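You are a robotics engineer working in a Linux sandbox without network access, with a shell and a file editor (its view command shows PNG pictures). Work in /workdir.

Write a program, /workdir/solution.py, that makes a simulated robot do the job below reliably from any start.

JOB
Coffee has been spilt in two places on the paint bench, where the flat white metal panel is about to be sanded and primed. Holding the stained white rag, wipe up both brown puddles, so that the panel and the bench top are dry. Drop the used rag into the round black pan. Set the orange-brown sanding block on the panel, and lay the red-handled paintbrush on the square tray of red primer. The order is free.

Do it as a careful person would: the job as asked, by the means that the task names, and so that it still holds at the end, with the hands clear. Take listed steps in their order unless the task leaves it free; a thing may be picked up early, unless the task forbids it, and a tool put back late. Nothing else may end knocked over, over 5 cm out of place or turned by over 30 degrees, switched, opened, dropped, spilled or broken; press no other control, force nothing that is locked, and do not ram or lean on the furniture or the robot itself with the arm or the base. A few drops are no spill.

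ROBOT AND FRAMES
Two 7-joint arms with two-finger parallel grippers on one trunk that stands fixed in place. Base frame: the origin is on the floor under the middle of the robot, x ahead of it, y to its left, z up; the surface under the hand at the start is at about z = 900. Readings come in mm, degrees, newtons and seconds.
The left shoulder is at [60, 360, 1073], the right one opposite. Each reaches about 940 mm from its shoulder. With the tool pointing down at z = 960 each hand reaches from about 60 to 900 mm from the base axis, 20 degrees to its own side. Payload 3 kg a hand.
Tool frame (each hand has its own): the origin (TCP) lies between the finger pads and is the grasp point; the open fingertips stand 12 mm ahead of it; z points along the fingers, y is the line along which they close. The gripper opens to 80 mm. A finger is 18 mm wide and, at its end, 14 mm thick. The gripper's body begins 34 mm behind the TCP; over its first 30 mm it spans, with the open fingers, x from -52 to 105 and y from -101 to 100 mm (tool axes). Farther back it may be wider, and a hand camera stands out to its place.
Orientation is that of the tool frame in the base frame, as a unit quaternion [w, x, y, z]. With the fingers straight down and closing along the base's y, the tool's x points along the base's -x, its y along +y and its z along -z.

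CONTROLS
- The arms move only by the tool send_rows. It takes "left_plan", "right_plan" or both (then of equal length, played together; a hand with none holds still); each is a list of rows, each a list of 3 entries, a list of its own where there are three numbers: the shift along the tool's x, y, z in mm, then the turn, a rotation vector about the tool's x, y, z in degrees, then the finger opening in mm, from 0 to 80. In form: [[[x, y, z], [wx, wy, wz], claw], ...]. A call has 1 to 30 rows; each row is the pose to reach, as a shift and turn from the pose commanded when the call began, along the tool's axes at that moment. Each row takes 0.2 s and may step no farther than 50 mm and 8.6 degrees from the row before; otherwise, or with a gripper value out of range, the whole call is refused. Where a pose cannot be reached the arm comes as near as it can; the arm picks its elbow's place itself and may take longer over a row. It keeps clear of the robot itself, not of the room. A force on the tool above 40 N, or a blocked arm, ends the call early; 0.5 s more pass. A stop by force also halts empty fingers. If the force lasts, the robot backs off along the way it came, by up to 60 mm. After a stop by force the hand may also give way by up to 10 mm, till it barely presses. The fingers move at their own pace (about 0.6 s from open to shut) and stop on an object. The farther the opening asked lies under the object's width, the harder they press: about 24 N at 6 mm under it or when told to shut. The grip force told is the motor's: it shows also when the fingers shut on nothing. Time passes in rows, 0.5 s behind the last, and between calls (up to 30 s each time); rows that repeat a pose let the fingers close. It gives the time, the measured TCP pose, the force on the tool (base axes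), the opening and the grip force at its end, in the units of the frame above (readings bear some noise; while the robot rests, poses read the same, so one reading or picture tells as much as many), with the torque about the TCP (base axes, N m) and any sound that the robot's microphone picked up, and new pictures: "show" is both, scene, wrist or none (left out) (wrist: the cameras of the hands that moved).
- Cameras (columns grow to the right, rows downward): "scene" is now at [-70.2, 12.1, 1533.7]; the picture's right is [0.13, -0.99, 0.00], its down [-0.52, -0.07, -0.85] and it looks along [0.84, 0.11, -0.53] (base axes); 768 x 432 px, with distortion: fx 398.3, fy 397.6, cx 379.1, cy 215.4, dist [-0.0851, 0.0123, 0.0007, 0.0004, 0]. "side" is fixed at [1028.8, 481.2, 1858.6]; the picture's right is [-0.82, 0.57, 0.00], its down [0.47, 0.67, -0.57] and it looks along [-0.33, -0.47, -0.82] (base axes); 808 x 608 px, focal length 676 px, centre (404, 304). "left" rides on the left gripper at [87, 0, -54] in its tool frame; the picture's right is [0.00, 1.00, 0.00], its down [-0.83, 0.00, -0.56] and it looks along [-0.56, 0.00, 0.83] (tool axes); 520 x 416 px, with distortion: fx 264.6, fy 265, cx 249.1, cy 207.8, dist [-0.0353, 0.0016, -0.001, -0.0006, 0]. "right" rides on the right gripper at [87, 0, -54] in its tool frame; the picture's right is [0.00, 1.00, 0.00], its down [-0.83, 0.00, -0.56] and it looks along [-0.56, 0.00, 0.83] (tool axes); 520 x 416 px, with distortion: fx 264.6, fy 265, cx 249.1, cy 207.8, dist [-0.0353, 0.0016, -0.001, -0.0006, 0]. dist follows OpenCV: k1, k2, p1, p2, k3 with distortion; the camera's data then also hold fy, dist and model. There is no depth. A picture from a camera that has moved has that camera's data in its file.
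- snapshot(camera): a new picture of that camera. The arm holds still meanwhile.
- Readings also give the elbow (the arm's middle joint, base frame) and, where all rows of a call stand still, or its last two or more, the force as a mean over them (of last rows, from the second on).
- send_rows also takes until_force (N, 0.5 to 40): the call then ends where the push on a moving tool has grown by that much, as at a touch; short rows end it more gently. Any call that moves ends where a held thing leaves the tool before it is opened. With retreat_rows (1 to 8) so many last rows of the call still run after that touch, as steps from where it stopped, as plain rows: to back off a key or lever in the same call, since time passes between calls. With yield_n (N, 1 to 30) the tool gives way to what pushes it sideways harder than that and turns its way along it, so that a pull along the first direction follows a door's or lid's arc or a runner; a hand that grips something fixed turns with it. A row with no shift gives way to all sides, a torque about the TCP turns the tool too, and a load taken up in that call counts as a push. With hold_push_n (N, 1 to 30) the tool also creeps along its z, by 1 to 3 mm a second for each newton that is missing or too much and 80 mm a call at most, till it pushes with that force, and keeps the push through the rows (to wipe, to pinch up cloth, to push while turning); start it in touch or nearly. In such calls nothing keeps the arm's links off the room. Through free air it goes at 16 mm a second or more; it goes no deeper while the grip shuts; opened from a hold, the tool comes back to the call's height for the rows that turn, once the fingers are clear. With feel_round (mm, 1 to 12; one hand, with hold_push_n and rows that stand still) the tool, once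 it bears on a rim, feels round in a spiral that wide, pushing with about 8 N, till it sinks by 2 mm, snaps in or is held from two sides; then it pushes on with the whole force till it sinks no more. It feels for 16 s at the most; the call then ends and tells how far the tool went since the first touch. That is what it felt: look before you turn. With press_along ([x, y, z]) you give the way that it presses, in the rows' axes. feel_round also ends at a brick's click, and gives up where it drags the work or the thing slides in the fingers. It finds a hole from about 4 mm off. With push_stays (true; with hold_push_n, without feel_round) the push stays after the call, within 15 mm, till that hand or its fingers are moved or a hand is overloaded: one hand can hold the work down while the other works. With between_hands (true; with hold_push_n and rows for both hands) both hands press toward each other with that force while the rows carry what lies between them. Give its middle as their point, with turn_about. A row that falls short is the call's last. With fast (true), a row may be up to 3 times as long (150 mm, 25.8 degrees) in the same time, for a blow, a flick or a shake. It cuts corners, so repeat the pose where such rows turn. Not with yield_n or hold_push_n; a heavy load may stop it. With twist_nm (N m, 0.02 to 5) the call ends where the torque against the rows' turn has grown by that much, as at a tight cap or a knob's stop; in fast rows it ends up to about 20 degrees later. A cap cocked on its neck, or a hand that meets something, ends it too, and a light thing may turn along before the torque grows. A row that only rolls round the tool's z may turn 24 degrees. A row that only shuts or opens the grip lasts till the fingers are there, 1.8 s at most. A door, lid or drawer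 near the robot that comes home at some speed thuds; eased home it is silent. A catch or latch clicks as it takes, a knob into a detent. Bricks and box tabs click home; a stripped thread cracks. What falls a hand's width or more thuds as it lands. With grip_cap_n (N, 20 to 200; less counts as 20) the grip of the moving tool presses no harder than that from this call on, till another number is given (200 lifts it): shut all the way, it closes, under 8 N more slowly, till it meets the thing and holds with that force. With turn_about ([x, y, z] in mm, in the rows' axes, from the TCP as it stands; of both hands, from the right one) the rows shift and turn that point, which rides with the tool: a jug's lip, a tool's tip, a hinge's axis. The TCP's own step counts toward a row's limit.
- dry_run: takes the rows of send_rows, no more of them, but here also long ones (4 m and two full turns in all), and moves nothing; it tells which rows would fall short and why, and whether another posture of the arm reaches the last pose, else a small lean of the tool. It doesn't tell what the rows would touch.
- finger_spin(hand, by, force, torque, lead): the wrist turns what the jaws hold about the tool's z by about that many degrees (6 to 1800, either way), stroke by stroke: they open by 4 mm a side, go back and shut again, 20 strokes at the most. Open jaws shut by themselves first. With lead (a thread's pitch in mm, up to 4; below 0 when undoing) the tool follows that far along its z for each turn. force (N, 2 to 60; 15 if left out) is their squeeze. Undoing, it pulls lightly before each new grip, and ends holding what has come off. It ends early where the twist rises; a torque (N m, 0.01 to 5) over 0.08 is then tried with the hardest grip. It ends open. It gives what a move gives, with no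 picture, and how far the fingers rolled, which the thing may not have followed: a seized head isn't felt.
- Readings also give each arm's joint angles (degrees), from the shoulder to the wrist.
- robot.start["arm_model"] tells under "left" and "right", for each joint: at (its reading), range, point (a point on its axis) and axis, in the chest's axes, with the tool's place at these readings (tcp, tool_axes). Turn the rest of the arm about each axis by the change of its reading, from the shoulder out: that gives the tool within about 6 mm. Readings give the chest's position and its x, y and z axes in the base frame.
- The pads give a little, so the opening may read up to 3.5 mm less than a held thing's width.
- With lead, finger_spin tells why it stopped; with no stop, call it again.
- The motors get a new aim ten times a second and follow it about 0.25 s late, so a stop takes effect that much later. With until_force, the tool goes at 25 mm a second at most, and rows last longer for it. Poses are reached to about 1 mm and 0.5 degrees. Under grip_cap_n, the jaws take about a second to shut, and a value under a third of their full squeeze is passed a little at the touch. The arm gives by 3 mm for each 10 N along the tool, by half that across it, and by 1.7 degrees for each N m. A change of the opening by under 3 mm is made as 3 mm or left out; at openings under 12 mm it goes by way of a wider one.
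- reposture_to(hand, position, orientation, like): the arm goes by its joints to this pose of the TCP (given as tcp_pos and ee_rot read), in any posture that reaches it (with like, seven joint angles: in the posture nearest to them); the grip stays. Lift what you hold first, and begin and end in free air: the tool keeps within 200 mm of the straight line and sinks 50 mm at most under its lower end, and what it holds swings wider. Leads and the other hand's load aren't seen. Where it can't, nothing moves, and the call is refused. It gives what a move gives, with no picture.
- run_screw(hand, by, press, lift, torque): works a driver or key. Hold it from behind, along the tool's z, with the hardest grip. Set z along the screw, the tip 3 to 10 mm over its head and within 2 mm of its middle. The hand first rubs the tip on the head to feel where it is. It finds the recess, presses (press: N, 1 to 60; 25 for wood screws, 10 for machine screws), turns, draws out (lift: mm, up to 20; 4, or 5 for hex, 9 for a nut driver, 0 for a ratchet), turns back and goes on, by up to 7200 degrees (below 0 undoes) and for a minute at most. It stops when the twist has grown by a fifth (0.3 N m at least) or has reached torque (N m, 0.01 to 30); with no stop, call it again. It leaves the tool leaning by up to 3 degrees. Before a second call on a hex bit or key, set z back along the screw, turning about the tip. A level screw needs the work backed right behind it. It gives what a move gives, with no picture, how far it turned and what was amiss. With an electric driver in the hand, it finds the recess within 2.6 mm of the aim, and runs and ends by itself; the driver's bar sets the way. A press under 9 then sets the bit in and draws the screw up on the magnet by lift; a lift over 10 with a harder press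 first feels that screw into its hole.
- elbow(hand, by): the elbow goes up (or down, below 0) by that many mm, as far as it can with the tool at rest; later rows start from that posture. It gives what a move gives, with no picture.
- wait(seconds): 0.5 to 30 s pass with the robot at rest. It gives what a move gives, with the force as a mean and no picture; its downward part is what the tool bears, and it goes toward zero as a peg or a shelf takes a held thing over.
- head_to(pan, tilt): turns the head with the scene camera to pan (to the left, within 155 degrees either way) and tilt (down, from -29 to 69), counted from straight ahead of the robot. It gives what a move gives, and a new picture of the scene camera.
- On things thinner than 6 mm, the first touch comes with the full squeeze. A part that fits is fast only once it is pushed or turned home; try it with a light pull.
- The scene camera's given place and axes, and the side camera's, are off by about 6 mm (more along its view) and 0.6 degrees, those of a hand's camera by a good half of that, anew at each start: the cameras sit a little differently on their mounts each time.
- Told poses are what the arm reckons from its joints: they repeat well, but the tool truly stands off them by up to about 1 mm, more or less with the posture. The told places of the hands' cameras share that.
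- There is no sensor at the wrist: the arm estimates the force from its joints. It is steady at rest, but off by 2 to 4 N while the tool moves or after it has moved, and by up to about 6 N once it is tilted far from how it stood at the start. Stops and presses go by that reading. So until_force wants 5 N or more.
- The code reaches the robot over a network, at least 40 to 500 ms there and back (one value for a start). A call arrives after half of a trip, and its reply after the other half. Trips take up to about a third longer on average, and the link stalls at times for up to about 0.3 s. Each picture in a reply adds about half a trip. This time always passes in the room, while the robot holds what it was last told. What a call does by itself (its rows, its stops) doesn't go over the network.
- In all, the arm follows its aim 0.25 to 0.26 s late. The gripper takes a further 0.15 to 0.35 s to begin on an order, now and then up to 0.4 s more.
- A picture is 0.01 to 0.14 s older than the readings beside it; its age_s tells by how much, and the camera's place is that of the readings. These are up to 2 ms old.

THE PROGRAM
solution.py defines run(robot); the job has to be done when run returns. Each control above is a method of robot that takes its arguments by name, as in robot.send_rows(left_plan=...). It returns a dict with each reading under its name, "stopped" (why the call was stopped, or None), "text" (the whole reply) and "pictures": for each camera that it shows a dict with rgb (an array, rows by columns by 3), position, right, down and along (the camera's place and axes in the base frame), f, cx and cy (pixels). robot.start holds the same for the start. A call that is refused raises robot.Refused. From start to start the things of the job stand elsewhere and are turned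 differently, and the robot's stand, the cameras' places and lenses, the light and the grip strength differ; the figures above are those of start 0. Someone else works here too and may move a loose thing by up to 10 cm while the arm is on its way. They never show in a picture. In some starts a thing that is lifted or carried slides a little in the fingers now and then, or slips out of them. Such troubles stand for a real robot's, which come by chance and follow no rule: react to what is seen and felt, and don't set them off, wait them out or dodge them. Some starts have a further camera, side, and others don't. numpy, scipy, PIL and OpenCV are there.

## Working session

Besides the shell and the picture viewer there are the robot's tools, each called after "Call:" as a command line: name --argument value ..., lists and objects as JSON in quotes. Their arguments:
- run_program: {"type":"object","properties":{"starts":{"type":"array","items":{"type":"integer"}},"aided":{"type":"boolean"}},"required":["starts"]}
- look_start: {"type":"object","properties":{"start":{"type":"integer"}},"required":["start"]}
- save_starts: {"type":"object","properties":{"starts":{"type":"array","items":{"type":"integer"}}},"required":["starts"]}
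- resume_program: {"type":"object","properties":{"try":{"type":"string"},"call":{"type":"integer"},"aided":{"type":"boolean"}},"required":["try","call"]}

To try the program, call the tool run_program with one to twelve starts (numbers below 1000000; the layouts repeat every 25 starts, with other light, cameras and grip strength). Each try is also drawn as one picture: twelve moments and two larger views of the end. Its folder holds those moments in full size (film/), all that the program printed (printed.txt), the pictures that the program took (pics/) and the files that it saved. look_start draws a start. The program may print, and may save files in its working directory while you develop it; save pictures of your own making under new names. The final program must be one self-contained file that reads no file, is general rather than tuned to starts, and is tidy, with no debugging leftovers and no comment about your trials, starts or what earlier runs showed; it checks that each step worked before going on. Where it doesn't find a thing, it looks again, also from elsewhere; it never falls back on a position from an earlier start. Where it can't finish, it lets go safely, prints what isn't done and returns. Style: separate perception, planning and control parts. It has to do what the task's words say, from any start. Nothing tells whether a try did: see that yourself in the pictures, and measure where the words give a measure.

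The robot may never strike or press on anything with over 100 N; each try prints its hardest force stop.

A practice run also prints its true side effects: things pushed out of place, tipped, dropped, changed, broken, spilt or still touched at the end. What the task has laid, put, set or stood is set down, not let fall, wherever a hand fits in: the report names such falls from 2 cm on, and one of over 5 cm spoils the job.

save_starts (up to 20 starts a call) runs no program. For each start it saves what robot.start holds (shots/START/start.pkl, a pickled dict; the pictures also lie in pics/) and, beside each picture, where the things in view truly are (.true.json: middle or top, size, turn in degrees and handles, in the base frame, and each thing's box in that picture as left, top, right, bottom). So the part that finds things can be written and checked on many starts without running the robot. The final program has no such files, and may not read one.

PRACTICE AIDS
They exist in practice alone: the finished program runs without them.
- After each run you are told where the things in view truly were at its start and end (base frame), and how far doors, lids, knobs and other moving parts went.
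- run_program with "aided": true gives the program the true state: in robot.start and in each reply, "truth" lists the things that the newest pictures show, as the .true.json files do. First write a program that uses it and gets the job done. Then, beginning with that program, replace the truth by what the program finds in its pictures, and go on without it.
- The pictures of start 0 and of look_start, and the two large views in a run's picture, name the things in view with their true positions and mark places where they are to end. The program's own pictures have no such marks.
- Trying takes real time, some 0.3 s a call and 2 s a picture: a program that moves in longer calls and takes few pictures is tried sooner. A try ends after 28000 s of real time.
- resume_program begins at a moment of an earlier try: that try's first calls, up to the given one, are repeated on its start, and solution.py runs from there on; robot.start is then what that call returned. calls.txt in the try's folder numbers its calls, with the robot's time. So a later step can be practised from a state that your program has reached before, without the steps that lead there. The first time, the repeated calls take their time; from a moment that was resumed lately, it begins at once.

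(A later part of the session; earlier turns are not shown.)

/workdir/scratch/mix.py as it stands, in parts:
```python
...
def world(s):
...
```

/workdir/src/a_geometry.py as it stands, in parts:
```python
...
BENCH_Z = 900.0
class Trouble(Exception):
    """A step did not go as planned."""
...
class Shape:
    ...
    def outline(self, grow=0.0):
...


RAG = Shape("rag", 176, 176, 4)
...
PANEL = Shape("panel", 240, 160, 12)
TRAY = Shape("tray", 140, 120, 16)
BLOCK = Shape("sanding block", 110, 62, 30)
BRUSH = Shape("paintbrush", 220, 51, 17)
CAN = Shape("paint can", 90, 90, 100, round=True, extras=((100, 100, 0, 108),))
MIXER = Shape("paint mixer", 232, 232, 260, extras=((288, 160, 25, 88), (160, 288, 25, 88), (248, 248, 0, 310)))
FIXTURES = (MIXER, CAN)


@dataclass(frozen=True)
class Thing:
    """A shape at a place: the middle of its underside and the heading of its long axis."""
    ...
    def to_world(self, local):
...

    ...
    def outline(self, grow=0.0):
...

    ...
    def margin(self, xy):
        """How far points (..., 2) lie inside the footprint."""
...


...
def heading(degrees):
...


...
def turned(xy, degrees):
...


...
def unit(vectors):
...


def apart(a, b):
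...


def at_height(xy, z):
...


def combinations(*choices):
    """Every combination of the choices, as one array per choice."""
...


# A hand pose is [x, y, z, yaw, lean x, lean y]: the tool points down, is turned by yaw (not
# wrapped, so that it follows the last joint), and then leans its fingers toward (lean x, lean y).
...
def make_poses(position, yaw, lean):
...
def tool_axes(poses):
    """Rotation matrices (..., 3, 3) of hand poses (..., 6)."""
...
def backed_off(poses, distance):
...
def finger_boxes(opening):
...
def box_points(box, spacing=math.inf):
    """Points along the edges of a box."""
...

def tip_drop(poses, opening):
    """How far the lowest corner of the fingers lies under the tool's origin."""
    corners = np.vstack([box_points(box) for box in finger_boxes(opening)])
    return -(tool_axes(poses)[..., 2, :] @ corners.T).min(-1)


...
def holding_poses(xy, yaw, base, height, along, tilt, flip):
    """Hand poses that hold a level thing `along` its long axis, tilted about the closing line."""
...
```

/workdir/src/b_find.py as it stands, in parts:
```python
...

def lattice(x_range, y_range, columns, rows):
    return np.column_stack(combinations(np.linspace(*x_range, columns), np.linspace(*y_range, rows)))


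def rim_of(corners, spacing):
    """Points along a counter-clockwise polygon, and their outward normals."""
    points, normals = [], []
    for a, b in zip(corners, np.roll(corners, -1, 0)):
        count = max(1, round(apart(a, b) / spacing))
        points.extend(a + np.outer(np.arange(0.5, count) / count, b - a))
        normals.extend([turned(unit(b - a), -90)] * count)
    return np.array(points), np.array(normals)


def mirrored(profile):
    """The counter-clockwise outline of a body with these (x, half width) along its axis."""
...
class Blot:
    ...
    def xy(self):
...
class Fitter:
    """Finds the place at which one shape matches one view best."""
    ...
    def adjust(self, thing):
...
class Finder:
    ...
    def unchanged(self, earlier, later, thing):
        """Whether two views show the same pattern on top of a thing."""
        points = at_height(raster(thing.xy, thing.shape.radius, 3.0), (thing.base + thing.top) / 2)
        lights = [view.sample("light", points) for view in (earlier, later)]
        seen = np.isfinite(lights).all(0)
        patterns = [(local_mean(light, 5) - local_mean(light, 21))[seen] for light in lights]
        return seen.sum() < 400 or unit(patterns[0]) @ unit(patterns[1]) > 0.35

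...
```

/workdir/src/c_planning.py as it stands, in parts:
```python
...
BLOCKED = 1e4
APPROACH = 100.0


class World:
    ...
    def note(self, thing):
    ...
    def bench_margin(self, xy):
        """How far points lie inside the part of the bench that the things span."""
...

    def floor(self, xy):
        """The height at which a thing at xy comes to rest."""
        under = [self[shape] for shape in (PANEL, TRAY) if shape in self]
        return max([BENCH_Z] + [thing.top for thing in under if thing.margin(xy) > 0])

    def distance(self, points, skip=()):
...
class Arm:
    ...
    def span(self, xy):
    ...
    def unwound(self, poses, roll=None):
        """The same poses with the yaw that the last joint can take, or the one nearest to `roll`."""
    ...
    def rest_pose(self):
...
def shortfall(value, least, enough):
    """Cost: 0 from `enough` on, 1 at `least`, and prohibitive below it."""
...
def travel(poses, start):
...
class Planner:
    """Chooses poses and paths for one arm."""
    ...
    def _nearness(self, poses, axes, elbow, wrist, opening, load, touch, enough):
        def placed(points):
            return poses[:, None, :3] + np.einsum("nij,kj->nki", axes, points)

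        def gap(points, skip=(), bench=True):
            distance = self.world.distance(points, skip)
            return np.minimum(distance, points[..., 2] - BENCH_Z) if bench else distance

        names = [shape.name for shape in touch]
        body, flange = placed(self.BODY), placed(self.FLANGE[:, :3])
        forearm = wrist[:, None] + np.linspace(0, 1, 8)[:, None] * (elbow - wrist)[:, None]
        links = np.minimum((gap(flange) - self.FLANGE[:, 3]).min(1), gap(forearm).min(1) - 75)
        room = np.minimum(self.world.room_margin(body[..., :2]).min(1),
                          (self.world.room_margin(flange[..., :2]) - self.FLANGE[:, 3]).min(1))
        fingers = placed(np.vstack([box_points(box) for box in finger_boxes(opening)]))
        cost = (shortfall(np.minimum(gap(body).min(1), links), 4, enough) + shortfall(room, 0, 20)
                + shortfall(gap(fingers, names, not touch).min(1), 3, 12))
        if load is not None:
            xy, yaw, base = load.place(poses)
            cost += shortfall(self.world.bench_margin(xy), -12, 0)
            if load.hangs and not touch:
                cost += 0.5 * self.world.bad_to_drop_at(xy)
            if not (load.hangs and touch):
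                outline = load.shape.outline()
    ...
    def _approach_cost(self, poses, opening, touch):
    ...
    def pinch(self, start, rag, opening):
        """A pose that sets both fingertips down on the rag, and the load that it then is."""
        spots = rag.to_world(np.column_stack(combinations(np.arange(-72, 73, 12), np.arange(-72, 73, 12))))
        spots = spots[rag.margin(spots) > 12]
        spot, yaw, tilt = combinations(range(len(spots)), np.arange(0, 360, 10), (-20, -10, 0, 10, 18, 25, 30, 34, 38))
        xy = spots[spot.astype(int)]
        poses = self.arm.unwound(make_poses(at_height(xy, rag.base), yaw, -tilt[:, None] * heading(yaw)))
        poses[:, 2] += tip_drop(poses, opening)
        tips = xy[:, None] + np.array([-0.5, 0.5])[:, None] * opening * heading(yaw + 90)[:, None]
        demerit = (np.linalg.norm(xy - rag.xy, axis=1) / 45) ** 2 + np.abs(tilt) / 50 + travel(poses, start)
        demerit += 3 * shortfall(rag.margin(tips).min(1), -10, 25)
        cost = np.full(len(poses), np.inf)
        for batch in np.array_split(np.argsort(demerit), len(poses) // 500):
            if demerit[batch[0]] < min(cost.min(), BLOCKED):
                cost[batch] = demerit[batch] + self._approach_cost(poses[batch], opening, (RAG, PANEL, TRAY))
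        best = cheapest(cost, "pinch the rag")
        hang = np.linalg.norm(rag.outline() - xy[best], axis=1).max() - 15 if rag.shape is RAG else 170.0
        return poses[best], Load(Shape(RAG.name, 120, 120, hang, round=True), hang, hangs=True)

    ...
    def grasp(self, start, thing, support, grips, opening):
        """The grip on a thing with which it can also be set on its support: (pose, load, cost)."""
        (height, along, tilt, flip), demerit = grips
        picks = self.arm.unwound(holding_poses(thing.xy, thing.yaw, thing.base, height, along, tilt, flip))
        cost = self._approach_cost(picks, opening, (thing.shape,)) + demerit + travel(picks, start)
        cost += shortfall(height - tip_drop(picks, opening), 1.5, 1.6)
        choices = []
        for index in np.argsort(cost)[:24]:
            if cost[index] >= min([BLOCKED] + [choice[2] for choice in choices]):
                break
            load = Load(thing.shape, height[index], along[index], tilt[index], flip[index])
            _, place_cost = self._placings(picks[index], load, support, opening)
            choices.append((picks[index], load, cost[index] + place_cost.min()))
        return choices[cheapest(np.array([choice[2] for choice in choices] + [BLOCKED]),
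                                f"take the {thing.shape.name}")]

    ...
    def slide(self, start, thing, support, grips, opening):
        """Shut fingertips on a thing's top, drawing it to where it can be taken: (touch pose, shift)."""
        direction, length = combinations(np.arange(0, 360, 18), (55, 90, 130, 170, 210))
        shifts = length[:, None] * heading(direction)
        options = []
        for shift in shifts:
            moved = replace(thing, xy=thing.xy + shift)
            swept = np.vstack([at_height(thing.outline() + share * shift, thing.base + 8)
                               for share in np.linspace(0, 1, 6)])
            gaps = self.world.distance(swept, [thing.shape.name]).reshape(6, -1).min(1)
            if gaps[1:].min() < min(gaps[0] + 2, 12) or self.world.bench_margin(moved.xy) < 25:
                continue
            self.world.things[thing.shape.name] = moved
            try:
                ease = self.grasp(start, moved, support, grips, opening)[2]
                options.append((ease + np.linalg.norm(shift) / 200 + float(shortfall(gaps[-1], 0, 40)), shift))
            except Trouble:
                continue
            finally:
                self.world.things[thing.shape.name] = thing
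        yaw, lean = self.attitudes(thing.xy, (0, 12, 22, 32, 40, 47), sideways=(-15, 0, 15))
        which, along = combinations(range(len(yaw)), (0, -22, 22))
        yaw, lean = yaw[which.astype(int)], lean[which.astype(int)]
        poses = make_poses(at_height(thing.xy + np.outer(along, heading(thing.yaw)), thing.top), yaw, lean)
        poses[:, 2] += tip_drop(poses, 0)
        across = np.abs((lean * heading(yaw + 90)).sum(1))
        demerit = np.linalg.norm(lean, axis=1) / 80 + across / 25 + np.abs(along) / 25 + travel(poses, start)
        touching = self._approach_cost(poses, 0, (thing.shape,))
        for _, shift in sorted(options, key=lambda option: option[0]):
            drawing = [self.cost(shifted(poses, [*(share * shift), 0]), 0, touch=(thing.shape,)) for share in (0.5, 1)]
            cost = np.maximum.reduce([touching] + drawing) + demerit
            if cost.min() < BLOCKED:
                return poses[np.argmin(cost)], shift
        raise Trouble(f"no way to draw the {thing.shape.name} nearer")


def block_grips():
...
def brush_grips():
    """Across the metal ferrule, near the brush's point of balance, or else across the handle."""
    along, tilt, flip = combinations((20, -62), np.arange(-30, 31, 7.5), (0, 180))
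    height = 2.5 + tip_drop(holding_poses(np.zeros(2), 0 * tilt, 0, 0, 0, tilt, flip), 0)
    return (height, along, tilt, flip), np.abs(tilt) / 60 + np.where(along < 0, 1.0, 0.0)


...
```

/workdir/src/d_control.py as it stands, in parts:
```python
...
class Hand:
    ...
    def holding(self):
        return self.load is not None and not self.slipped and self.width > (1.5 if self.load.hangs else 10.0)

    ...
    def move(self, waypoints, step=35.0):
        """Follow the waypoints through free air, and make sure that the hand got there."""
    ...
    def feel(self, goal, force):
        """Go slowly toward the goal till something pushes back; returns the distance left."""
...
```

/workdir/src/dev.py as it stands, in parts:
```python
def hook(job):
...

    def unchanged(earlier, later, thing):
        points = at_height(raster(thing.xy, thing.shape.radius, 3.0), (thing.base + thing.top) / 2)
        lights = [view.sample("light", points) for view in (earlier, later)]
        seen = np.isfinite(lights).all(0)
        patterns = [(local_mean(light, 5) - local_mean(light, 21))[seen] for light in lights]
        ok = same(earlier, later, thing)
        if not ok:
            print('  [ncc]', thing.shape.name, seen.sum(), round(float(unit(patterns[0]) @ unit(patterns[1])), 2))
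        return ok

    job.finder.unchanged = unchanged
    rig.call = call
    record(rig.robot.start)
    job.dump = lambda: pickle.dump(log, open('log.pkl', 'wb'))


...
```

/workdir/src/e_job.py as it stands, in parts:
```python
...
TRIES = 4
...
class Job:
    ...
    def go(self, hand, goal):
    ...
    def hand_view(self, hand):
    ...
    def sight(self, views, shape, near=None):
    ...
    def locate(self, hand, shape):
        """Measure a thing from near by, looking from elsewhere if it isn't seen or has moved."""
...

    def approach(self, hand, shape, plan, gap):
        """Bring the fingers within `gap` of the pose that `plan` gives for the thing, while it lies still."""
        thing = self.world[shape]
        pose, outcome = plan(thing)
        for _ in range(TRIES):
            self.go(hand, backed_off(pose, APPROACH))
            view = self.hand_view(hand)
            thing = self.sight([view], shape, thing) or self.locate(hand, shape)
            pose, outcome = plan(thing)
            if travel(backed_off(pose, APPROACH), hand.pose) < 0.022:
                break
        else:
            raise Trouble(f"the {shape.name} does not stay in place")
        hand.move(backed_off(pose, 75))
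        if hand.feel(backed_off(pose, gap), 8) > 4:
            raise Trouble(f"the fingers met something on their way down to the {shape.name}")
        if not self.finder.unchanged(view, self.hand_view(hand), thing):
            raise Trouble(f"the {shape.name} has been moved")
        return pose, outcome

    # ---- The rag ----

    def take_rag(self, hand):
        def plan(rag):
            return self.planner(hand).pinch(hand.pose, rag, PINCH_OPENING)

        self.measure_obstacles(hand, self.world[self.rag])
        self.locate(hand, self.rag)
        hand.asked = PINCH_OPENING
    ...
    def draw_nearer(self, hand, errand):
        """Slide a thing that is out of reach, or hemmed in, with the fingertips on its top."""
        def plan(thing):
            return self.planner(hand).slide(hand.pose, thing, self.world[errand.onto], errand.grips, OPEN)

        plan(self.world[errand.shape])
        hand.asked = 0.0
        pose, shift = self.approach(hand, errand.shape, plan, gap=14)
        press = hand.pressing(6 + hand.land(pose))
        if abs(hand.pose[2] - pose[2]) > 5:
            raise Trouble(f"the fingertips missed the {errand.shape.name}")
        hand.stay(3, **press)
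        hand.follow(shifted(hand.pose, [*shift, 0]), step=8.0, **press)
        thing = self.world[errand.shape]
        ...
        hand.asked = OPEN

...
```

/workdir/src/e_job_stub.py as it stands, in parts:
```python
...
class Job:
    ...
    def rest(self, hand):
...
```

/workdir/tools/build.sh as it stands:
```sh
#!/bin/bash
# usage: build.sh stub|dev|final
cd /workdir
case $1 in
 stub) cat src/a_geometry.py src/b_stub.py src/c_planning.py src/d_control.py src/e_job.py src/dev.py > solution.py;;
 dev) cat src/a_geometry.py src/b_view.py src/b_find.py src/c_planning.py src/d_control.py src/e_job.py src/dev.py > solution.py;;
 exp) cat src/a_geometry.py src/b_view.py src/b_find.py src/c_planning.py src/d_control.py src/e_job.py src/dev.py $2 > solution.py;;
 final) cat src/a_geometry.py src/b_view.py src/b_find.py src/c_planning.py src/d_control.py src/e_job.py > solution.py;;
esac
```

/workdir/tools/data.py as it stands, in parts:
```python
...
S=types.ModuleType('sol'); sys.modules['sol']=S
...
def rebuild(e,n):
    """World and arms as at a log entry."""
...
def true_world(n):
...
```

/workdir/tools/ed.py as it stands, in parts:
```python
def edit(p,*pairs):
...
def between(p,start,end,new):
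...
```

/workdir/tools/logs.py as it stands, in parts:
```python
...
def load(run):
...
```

View /workdir/scratch/m.png

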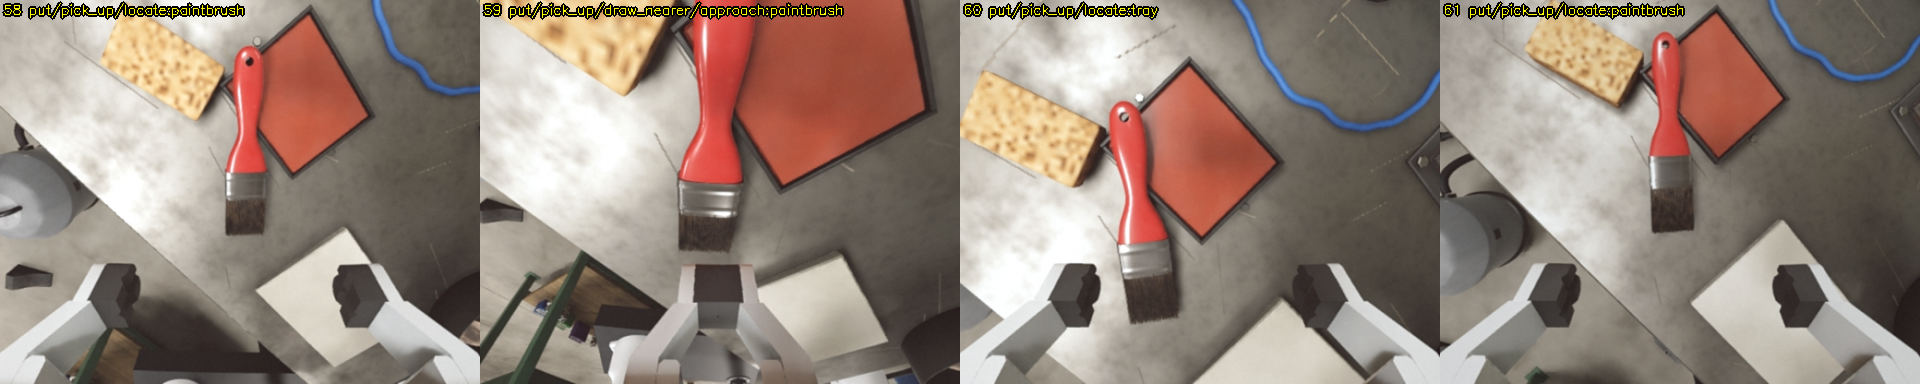

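```bash
cd /workdir; export OMP_NUM_THREADS=1; cat runs/011_start42/printed.txt; python tools/logs.py 011_start42 | sed -n 5,26p; python tools/logs.py 011_start42 11 12 13 14 15 16 17 18
```

```text
  [stop] 40.5 stopped in row 3 (right hand): the held thing left the tool; the commanded pose is now the measured one
Setback: the right hand did not get there: stopped in row 3 (right hand): the held thing left the tool; the commanded pose is now the measured one
Setback: the rag is not in the pan
Setback: no way to draw the sanding block nearer
  [moved] None put/pick_up/locate:sanding block sanding block [960. 434. 915.] [800. 381. 915.]
UNDONE [] 403.8
4 scene begin/search/survey 6.8
5 scene begin/search/survey 8.7
6 scene begin/search/survey 10.2
7 left begin/search/survey 10.2
8 right begin/search/survey 10.2
9 right wipe_up/take_rag/locate:rag 16.6
10 right wipe_up/take_rag/approach:rag 21.1
11 right wipe_up/wet_spots 54.8
12 right wipe_up/wet_spots 109.0
13 right wipe_up/wet_spots 113.8
14 right wipe_up/wet_spots 164.8
15 right bin_rag/locate:pan 171.1
16 right bin_rag 177.2
17 right bin_rag 188.0
18 right bin_rag 190.2
19 scene bin_rag/known:rag/search/survey 202.8
20 scene bin_rag/known:rag/search/survey 204.7
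21 scene bin_rag/known:rag/search/survey 206.2
22 left bin_rag/known:rag/search/survey 206.2
23 right bin_rag/known:rag/search/survey 206.2
24 right bin_rag/take_rag/locate:rag 212.4
25 right bin_rag/take_rag/approach:rag 217.0
```

View /workdir/scratch/m.png

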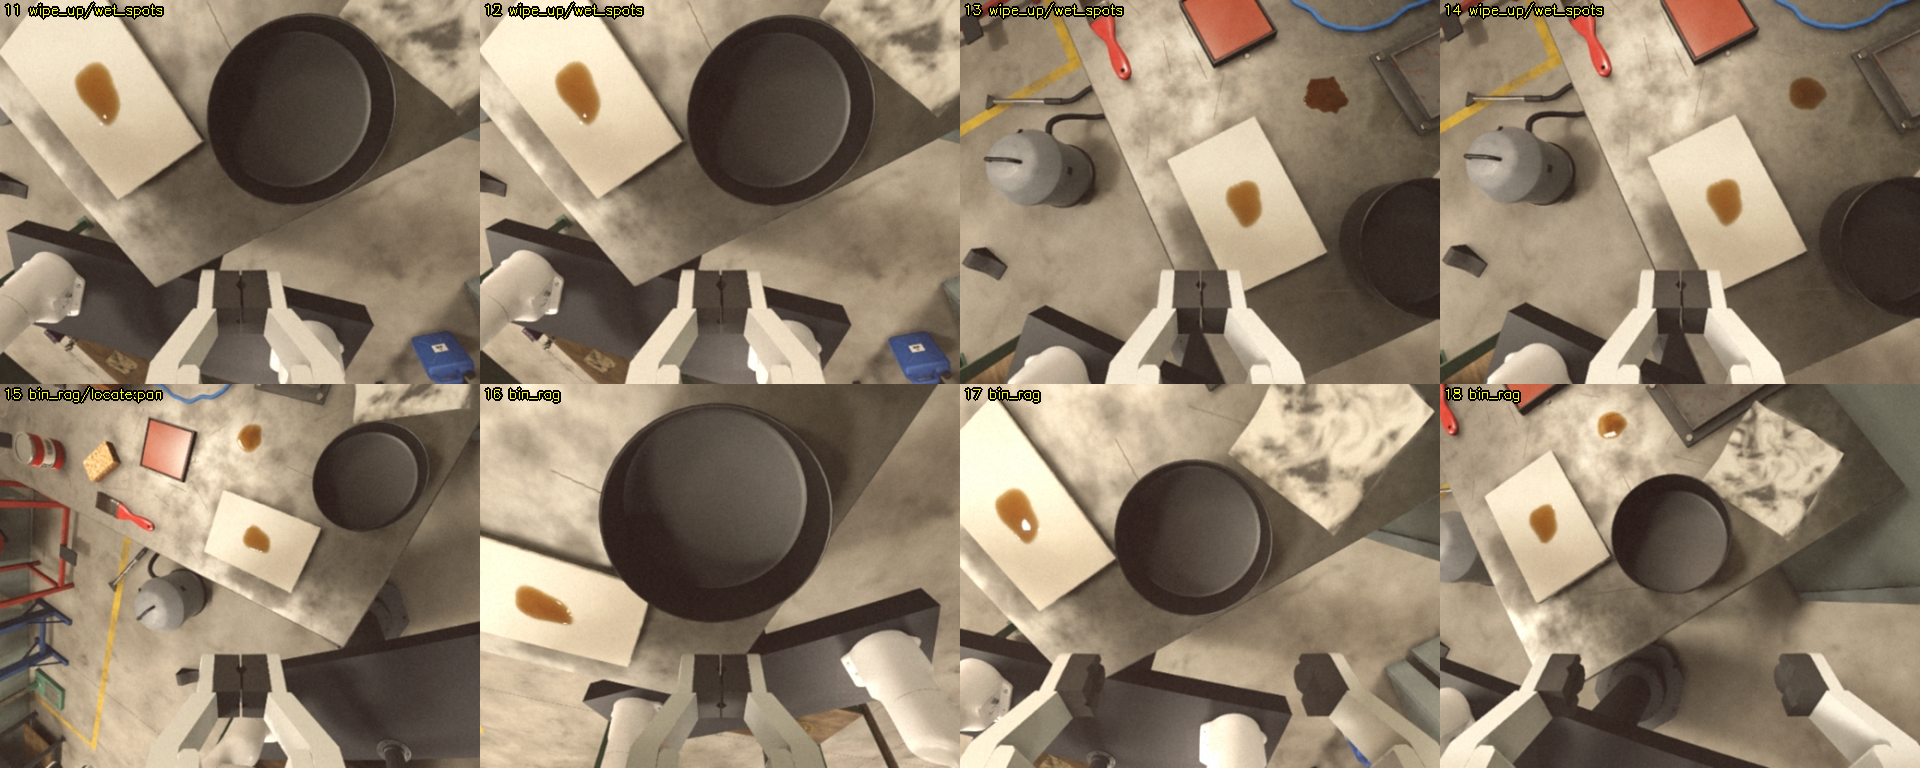

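```bash
cd /workdir; cat > scratch/e.py <<'EOF'
from ed import *
edit('src/b_find.py',
('''def lattice(x_range, y_range, columns, rows):
    return np.column_stack(combinations(np.linspace(*x_range, columns), np.linspace(*y_range, rows)))


def rim_of(corners, spacing):
    """Points along a counter-clockwise polygon, and their outward normals."""
    points, normals = [], []
    for a, b in zip(corners, np.roll(corners, -1, 0)):
        count = max(1, round(apart(a, b) / spacing))
        points.extend(a + np.outer(np.arange(0.5, count) / count, b - a))
        normals.extend([turned(unit(b - a), -90)] * count)
    return np.array(points), np.array(normals)


''',''),
('''        """Whether two views show the same pattern on top of a thing."""
''','''        """Whether a thing lies in the later view as in the earlier: by its outline, or the rag by its pattern."""
        if thing.shape in (BLOCK, BRUSH):
            fit = Fitter(later, thing.shape, thing.base).adjust(thing)
            return fit.score > 0.28 and apart(fit.thing.xy, thing.xy) < 28
'''))
edit('src/a_geometry.py',
('''# A hand pose is [x''','''def lattice(x_range, y_range, columns, rows):
    return np.column_stack(combinations(np.linspace(*x_range, columns), np.linspace(*y_range, rows)))


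def rim_of(corners, spacing):
    """Points along a counter-clockwise polygon, and their outward normals."""
    points, normals = [], []
    for a, b in zip(corners, np.roll(corners, -1, 0)):
        count = max(1, round(apart(a, b) / spacing))
        points.extend(a + np.outer(np.arange(0.5, count) / count, b - a))
        normals.extend([turned(unit(b - a), -90)] * count)
    return np.array(points), np.array(normals)


# A hand pose is [x'''),
('''def tip_drop(poses, opening):
    """How far the lowest corner of the fingers lies under the tool's origin."""
    corners = np.vstack([box_points(box) for box in finger_boxes(opening)])
    return -(tool_axes(poses)[..., 2, :] @ corners.T).min(-1)
''','''def finger_points(opening):
    return np.vstack([box_points(box) for box in finger_boxes(opening)])


def placed(points, poses, axes):
    """Points (k, 3) of the tool frame in the base frame, for each of n poses."""
    return poses[:, None, :3] + np.einsum("nij,kj->nki", axes, points)


def tip_drop(poses, opening):
    """How far the lowest corner of the fingers lies under the tool's origin."""
    return -(tool_axes(poses)[..., 2, :] @ finger_points(opening).T).min(-1)
'''))
edit('src/c_planning.py',
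('''    def floor(self, xy):
        """The height at which a thing at xy comes to rest."""
        under = [self[shape] for shape in (PANEL, TRAY) if shape in self]
        return max([BENCH_Z] + [thing.top for thing in under if thing.margin(xy) > 0])
''','''    def floor(self, xy, reach=0.0):
        """The height of the bench, or of a low thing on it that comes within `reach` of xy."""
        height = np.full(np.shape(xy)[:-1], BENCH_Z)
        for thing in [self[shape] for shape in LOW_THINGS if shape in self]:
            height = np.where(thing.margin(xy) > -reach, thing.top, height)
        return height[()]

    def underside(self, thing, along):
        """The height of a thing's underside along its axis; one of its ends may lie on a low thing."""
        axis = np.linspace(-0.5, 0.5, 23) * thing.shape.length
        floor = np.maximum(self.floor(thing.to_world(np.outer(axis, [1, 0]))), thing.base)
        borne = floor > thing.base
        borne[[0, -1]] = True
        return np.interp(along, axis[borne], floor[borne])
'''),
('''        def placed(points):
            return poses[:, None, :3] + np.einsum("nij,kj->nki", axes, points)

''',''),
('''        body, flange = placed(self.BODY), placed(self.FLANGE[:, :3])
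''','''        body, flange, fingers = (placed(points, poses, axes)
                                 for points in (self.BODY, self.FLANGE[:, :3], finger_points(opening)))
'''),
('''        fingers = placed(np.vstack([box_points(box) for box in finger_boxes(opening)]))
''',''),
('''opening, (RAG, PANEL, TRAY))''','''opening, (RAG, *LOW_THINGS))'''),
('''        picks = self.arm.unwound(holding_poses(thing.xy, thing.yaw, thing.base, height, along, tilt, flip))
        cost = self._approach_cost(picks, opening, (thing.shape,)) + demerit + travel(picks, start)
        cost += shortfall(height - tip_drop(picks, opening), 1.5, 1.6)
''','''        base = self.world.underside(thing, along)
        picks = self.arm.unwound(holding_poses(thing.xy, thing.yaw, base, height, along, tilt, flip))
        fingers = placed(np.vstack([finger_points(opening), finger_points(opening - 28)]), picks, tool_axes(picks))
        floor = np.maximum(self.world.floor(fingers[..., :2], reach=4), base[:, None])
        picks[:, 2] += np.maximum(floor + TIP_GAP - fingers[..., 2], 0).max(1)
        height = picks[:, 2] - base
        held_share = 1 - (height - tip_drop(picks, opening)) / thing.shape.height
        cost = self._approach_cost(picks, opening, (thing.shape, *LOW_THINGS)) + demerit + travel(picks, start)
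        cost += 2 * shortfall(held_share, 0.45, 0.7)
'''),
('''        for shift in shifts:
            moved = replace(thing, xy=thing.xy + shift)
            swept = np.vstack([at_height(thing.outline() + share * shift, thing.base + 8)
                               for share in np.linspace(0, 1, 6)])
            gaps = self.world.distance(swept, [thing.shape.name]).reshape(6, -1).min(1)
            if gaps[1:].min() < min(gaps[0] + 2, 12) or self.world.bench_margin(moved.xy) < 25:
                continue
''','''        rim = np.vstack([thing.outline(), rim_of(thing.outline(), 25)[0]])
        others = [other for other in self.world.things.values() if other.shape is not thing.shape]
        for shift in shifts:
            moved = replace(thing, xy=thing.xy + shift)
            swept = at_height(rim + np.linspace(0, shift, 6)[:, None], thing.base + 8)
            gaps = np.array([other.distance(swept) for other in others])
            crowding = np.maximum(12 - gaps, 0).sum(-1)
            if np.diff(crowding).max() > 0 or gaps[:, -1].min() < 8 or self.world.bench_margin(moved.xy) < 25:
                continue
'''),
('''float(shortfall(gaps[-1], 0, 40))''','''float(shortfall(gaps[:, -1].min(), 0, 40))'''),
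('''        poses = make_poses(at_height(thing.xy + np.outer(along, heading(thing.yaw)), thing.top), yaw, lean)
''','''        top = self.world.underside(thing, along) + thing.shape.height
        poses = make_poses(at_height(thing.xy + np.outer(along, heading(thing.yaw)), top), yaw, lean)
'''),
('''        touching = self._approach_cost(poses, 0, (thing.shape,))
''','''        touch = (thing.shape, *LOW_THINGS)
        touching = self._approach_cost(poses, 0, touch)
'''),
('''0, touch=(thing.shape,)) for share''','''0, touch=touch) for share'''),
('''    along, tilt, flip = combinations((20, -62), np.arange(-30, 31, 7.5), (0, 180))
    height = 2.5 + tip_drop(holding_poses(np.zeros(2), 0 * tilt, 0, 0, 0, tilt, flip), 0)
''','''    height, along, tilt, flip = combinations((14,), (20, -62), np.arange(-30, 31, 7.5), (0, 180))
'''),
('''APPROACH = 100.0
''','''APPROACH = 100.0
TIP_GAP = 2.5
'''))
edit('src/a_geometry.py',('FIXTURES = (MIXER, CAN)\n','FIXTURES = (MIXER, CAN)\nLOW_THINGS = (PANEL, TRAY)\n'))
edit('src/d_control.py',('(1.5 if self.load.hangs','(1.3 if self.load.hangs'))
between('src/e_job.py','    def approach(self','    # ---- The rag ----','''    def hover(self, hand, shape, plan):
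        """Bring the hand over the pose that `plan` gives for the thing as it is seen from there."""
        thing = self.world[shape]
        pose, outcome = plan(thing)
        for _ in range(TRIES):
            self.go(hand, backed_off(pose, APPROACH))
            view = self.hand_view(hand)
            thing = self.sight([view], shape, thing) or self.locate(hand, shape)
            pose, outcome = plan(thing)
            if travel(backed_off(pose, APPROACH), hand.pose) < 0.022:
                return pose, outcome, view
        raise Trouble(f"the {shape.name} does not stay in place")

    def approach(self, hand, shape, plan, gap):
        """Bring the fingers within `gap` of the planned pose; if the thing seems to have moved, look anew."""
        doubted = None
        for _ in range(TRIES):
            pose, outcome, view = self.hover(hand, shape, plan)
            thing = self.world[shape]
            hand.move(backed_off(pose, 75))
            if hand.feel(backed_off(pose, gap), 8) > 4:
                raise Trouble(f"the fingers met something on their way down to the {shape.name}")
            confirmed = doubted is not None and apart(doubted.xy, thing.xy) < 20
            if confirmed or self.finder.unchanged(view, self.hand_view(hand), thing):
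                return pose, outcome
            doubted = thing
            hand.move(backed_off(pose, APPROACH), step=20.0)
            self.locate(hand, shape)
        raise Trouble(f"the {shape.name} does not stay in place")

''')
edit('src/e_job.py',('if abs(hand.pose[2] - pose[2]) > 5:','if not -5 < hand.pose[2] - pose[2] < 10:'))
between('src/dev.py','    def unchanged(earlier','    job.finder.unchanged = unchanged','''    def unchanged(earlier, later, thing):
        ok = same(earlier, later, thing)
        if not ok:
            print('  [changed]', thing.shape.name, rig.readings.get('clock'))
        return ok

''')
EOF
PYTHONPATH=tools python scratch/e.py; cat tools/ed.py; sed -n '/def approach/,/def take_rag/p' src/e_job.py; sed -n '/same = /,/rig.call = /p' src/dev.py
```

```text
def edit(p,*pairs):
    s=open('/workdir/'+p).read()
    for a,b in pairs:
        assert s.count(a)==1,(p,a,s.count(a))
        s=s.replace(a,b)
    open('/workdir/'+p,'w').write(s)
def between(p,start,end,new):
    s=open('/workdir/'+p).read(); assert s.count(start)==1,(start,s.count(start))
    a=s.index(start); b=s.index(end,a+1) if end else len(s)
    open('/workdir/'+p,'w').write(s[:a]+new+s[b:])
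    def approach(self, hand, shape, plan, gap):
        """Bring the fingers within `gap` of the planned pose; if the thing seems to have moved, look anew."""
        doubted = None
        for _ in range(TRIES):
            pose, outcome, view = self.hover(hand, shape, plan)
            thing = self.world[shape]
            hand.move(backed_off(pose, 75))
            if hand.feel(backed_off(pose, gap), 8) > 4:
                raise Trouble(f"the fingers met something on their way down to the {shape.name}")
            confirmed = doubted is not None and apart(doubted.xy, thing.xy) < 20
            if confirmed or self.finder.unchanged(view, self.hand_view(hand), thing):
                return pose, outcome
            doubted = thing
            hand.move(backed_off(pose, APPROACH), step=20.0)
            self.locate(hand, shape)
        raise Trouble(f"the {shape.name} does not stay in place")

    # ---- The rag ----

    def take_rag(self, hand):
    same = job.finder.unchanged

    def unchanged(earlier, later, thing):
        ok = same(earlier, later, thing)
        if not ok:
            print('  [changed]', thing.shape.name, rig.readings.get('clock'))
        return ok

    job.finder.unchanged = unchanged
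    rig.call = call
```

```bash
cd /workdir; export OMP_NUM_THREADS=1; cat > scratch/ev8.py <<'EOF'
import sys,time; sys.path.insert(0,'tools')
from data import *
np.set_printoptions(suppress=True,precision=1)
log=load('015_start55')
W,arms=rebuild(log[60],55)
P=S.Planner(arms['left'],W); st=arms['left'].rest_pose()
print(P.grasp(st,W[S.BRUSH],W[S.TRAY],S.brush_grips(),80))
rng=np.random.default_rng(0)
res={}
for k in range(70):
    n=int(rng.integers(25)); W,arms=true_world(n)
    shape,onto,grips=(S.BRUSH,S.TRAY,S.brush_grips()) if k%3 else (S.BLOCK,S.PANEL,S.block_grips())
    if shape is S.BRUSH: W.note(S.replace(W[S.PANEL],shape=S.BLOCK,base=912.))
    sup=W[onto if k%2 else S.TRAY]
    a=rng.uniform(0.3,1.4)*sup.shape.radius
    xy=sup.xy+a*S.unit(W[shape].xy-sup.xy+rng.normal(0,100,2))
    th=S.Thing(shape,xy,rng.uniform(-180,180),W.floor(xy)); W.note(th)
    arm=min(arms.values(),key=lambda a:max(a.span(th.xy),a.span(W[onto].xy))); P=S.Planner(arm,W); st=arm.rest_pose()
    t=time.time()
    try: g=P.grasp(st,th,W[onto],grips,80); r='grasp %.1f along %d h %.1f'%(g[2],g[1].along,g[1].height)
    except S.Trouble:
        try: g=P.slide(st,th,W[onto],grips,80); r='slide %s'%g[1]
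        except S.Trouble: r='FAIL'
    res[r[:4]]=res.get(r[:4],0)+1
    print(n,shape.name,sup.shape.name,round(float(sup.margin(xy))),r,round(time.time()-t,1))
print(res)
EOF
python scratch/ev8.py
```

```text
(array([777.5, 273.7, 927.8,   3.1,  15. ,   0.8]), Load(shape=Shape(name='paintbrush', length=220, width=51, height=17, round=False, extras=()), height=np.float64(18.76173850954615), along=np.float64(20.0), tilt=np.float64(-15.0), flip=np.float64(180.0), hangs=False), np.float64(0.6617478755600217))
21 sanding block tray 19 grasp 2.7 along 10 h 21.0 0.1
15 paintbrush tray -34 grasp 1.5 along -62 h 15.6 0.1
13 paintbrush tray -40 grasp 0.5 along 20 h 15.6 0.1
23 sanding block panel -38 grasp 1.8 along 20 h 26.5 0.1
2 paintbrush tray -9 grasp 1.6 along -62 h 15.6 0.1
7 paintbrush tray -2 grasp 0.3 along 20 h 14.5 0.1
20 sanding block tray -7 grasp 1.5 along -30 h 17.0 0.1
24 paintbrush tray 20 grasp 1.5 along 20 h 17.4 0.1
10 paintbrush tray -44 slide [-52.3  17. ] 2.2
12 sanding block panel 26 grasp 0.4 along 0 h 17.0 0.1
8 paintbrush tray 23 grasp 0.8 along 20 h 16.4 0.0
22 paintbrush tray -31 grasp 0.4 along 20 h 14.5 0.1
16 sanding block tray 27 slide [-52.5 161.7] 2.3
8 paintbrush tray 30 grasp 0.5 along 20 h 15.6 0.0
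15 paintbrush tray 3 grasp 0.7 along 20 h 16.4 0.1
14 sanding block panel 22 grasp 0.4 along 0 h 17.0 0.1
10 paintbrush tray -53 grasp 0.8 along 20 h 16.4 0.1
11 paintbrush tray -10 grasp 1.3 along 20 h 17.4 0.1
5 sanding block tray 1 grasp 0.5 along 0 h 17.0 0.1
19 paintbrush tray 21 grasp 0.6 along 20 h 15.6 0.1
21 paintbrush tray -53 grasp 1.9 along -62 h 14.5 0.1
0 sanding block panel -77 grasp 0.4 along 0 h 17.0 0.2
8 paintbrush tray -28 grasp 1.0 along 20 h 17.0 0.0
5 paintbrush tray -5 grasp 1.2 along 20 h 20.4 0.2
4 sanding block tray 40 grasp 0.7 along 0 h 17.0 0.2
15 paintbrush tray -10 grasp 0.8 along 20 h 16.4 0.1
15 paintbrush tray 8 grasp 1.1 along 20 h 17.0 0.1
1 sanding block panel 37 grasp 0.4 along 0 h 17.0 0.1
3 paintbrush tray 6 grasp 0.8 along 20 h 15.6 0.1
3 paintbrush tray -24 grasp 0.8 along 20 h 15.6 0.1
20 sanding block tray -54 grasp 1.5 along -10 h 17.4 0.2
15 paintbrush tray -53 grasp 0.8 along 20 h 16.4 0.1
23 paintbrush tray -20 grasp 0.4 along 20 h 14.5 0.1
1 sanding block panel 25 grasp 0.4 along 0 h 17.0 0.1
23 paintbrush tray -33 grasp 0.4 along 20 h 14.5 0.1
17 paintbrush tray 17 grasp 0.7 along 20 h 16.4 0.1
17 sanding block tray 22 grasp 1.1 along 10 h 17.0 0.2
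19 paintbrush tray -19 grasp 1.0 along 20 h 18.2 0.1
1 paintbrush tray -25 grasp 0.3 along 20 h 14.5 0.0
4 sanding block panel -57 grasp 0.4 along 0 h 17.0 0.1
14 paintbrush tray -26 grasp 1.0 along 20 h 17.0 0.1
3 paintbrush tray -58 grasp 1.7 along -62 h 14.5 0.1
19 sanding block tray -13 grasp 1.4 along 30 h 21.0 0.0
13 paintbrush tray 32 grasp 0.6 along 20 h 16.4 0.1
24 paintbrush tray 17 grasp 1.1 along 20 h 17.0 0.1
7 sanding block panel -12 grasp 3.2 along 30 h 27.6 0.1
13 paintbrush tray 26 grasp 0.7 along 20 h 15.6 0.2
18 paintbrush tray 32 grasp 0.7 along 20 h 16.4 0.0
14 sanding block tray -35 grasp 1.7 along 30 h 19.1 0.1
22 paintbrush tray 40 grasp 0.4 along 20 h 14.5 0.0
0 paintbrush tray -11 grasp 0.3 along 20 h 14.5 0.0
4 sanding block panel -4 grasp 0.3 along 0 h 17.0 0.1
6 paintbrush tray -40 slide [-52.5 161.7] 0.4
4 paintbrush tray -53 grasp 1.5 along -62 h 14.5 0.0
10 sanding block tray -15 grasp 0.8 along -20 h 17.0 0.1
15 paintbrush tray -4 grasp 1.3 along 20 h 21.0 0.1
2 paintbrush tray -10 grasp 1.7 along 20 h 20.5 0.2
12 sanding block panel -48 grasp 3.2 along -30 h 29.0 0.0
17 paintbrush tray -4 grasp 2.8 along -62 h 18.0 0.1
5 paintbrush tray -7 grasp 0.8 along 20 h 16.4 0.1
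4 sanding block tray -10 grasp 0.5 along 0 h 17.0 0.1
3 paintbrush tray 5 grasp 1.0 along 20 h 17.0 0.1
12 paintbrush tray -59 grasp 1.0 along 20 h 16.4 0.1
18 sanding block panel 30 grasp 0.3 along 0 h 17.0 0.1
6 paintbrush tray 25 grasp 0.8 along 20 h 16.4 0.0
9 paintbrush tray -24 slide [-44.5  32.3] 3.5
8 sanding block tray -29 slide [ 0. 55.] 0.6
20 paintbrush tray -5 grasp 0.6 along 20 h 14.5 0.1
13 paintbrush tray -3 grasp 0.9 along 20 h 19.6 0.2
24 sanding block panel 13 grasp 0.4 along 0 h 17.0 0.1
{'gras': 65, 'slid': 5}
```

```bash
cd /workdir; tools/build.sh exp src/exp7.py; python -c "import ast;ast.parse(open('solution.py').read())"
```

```text
(no output)
```

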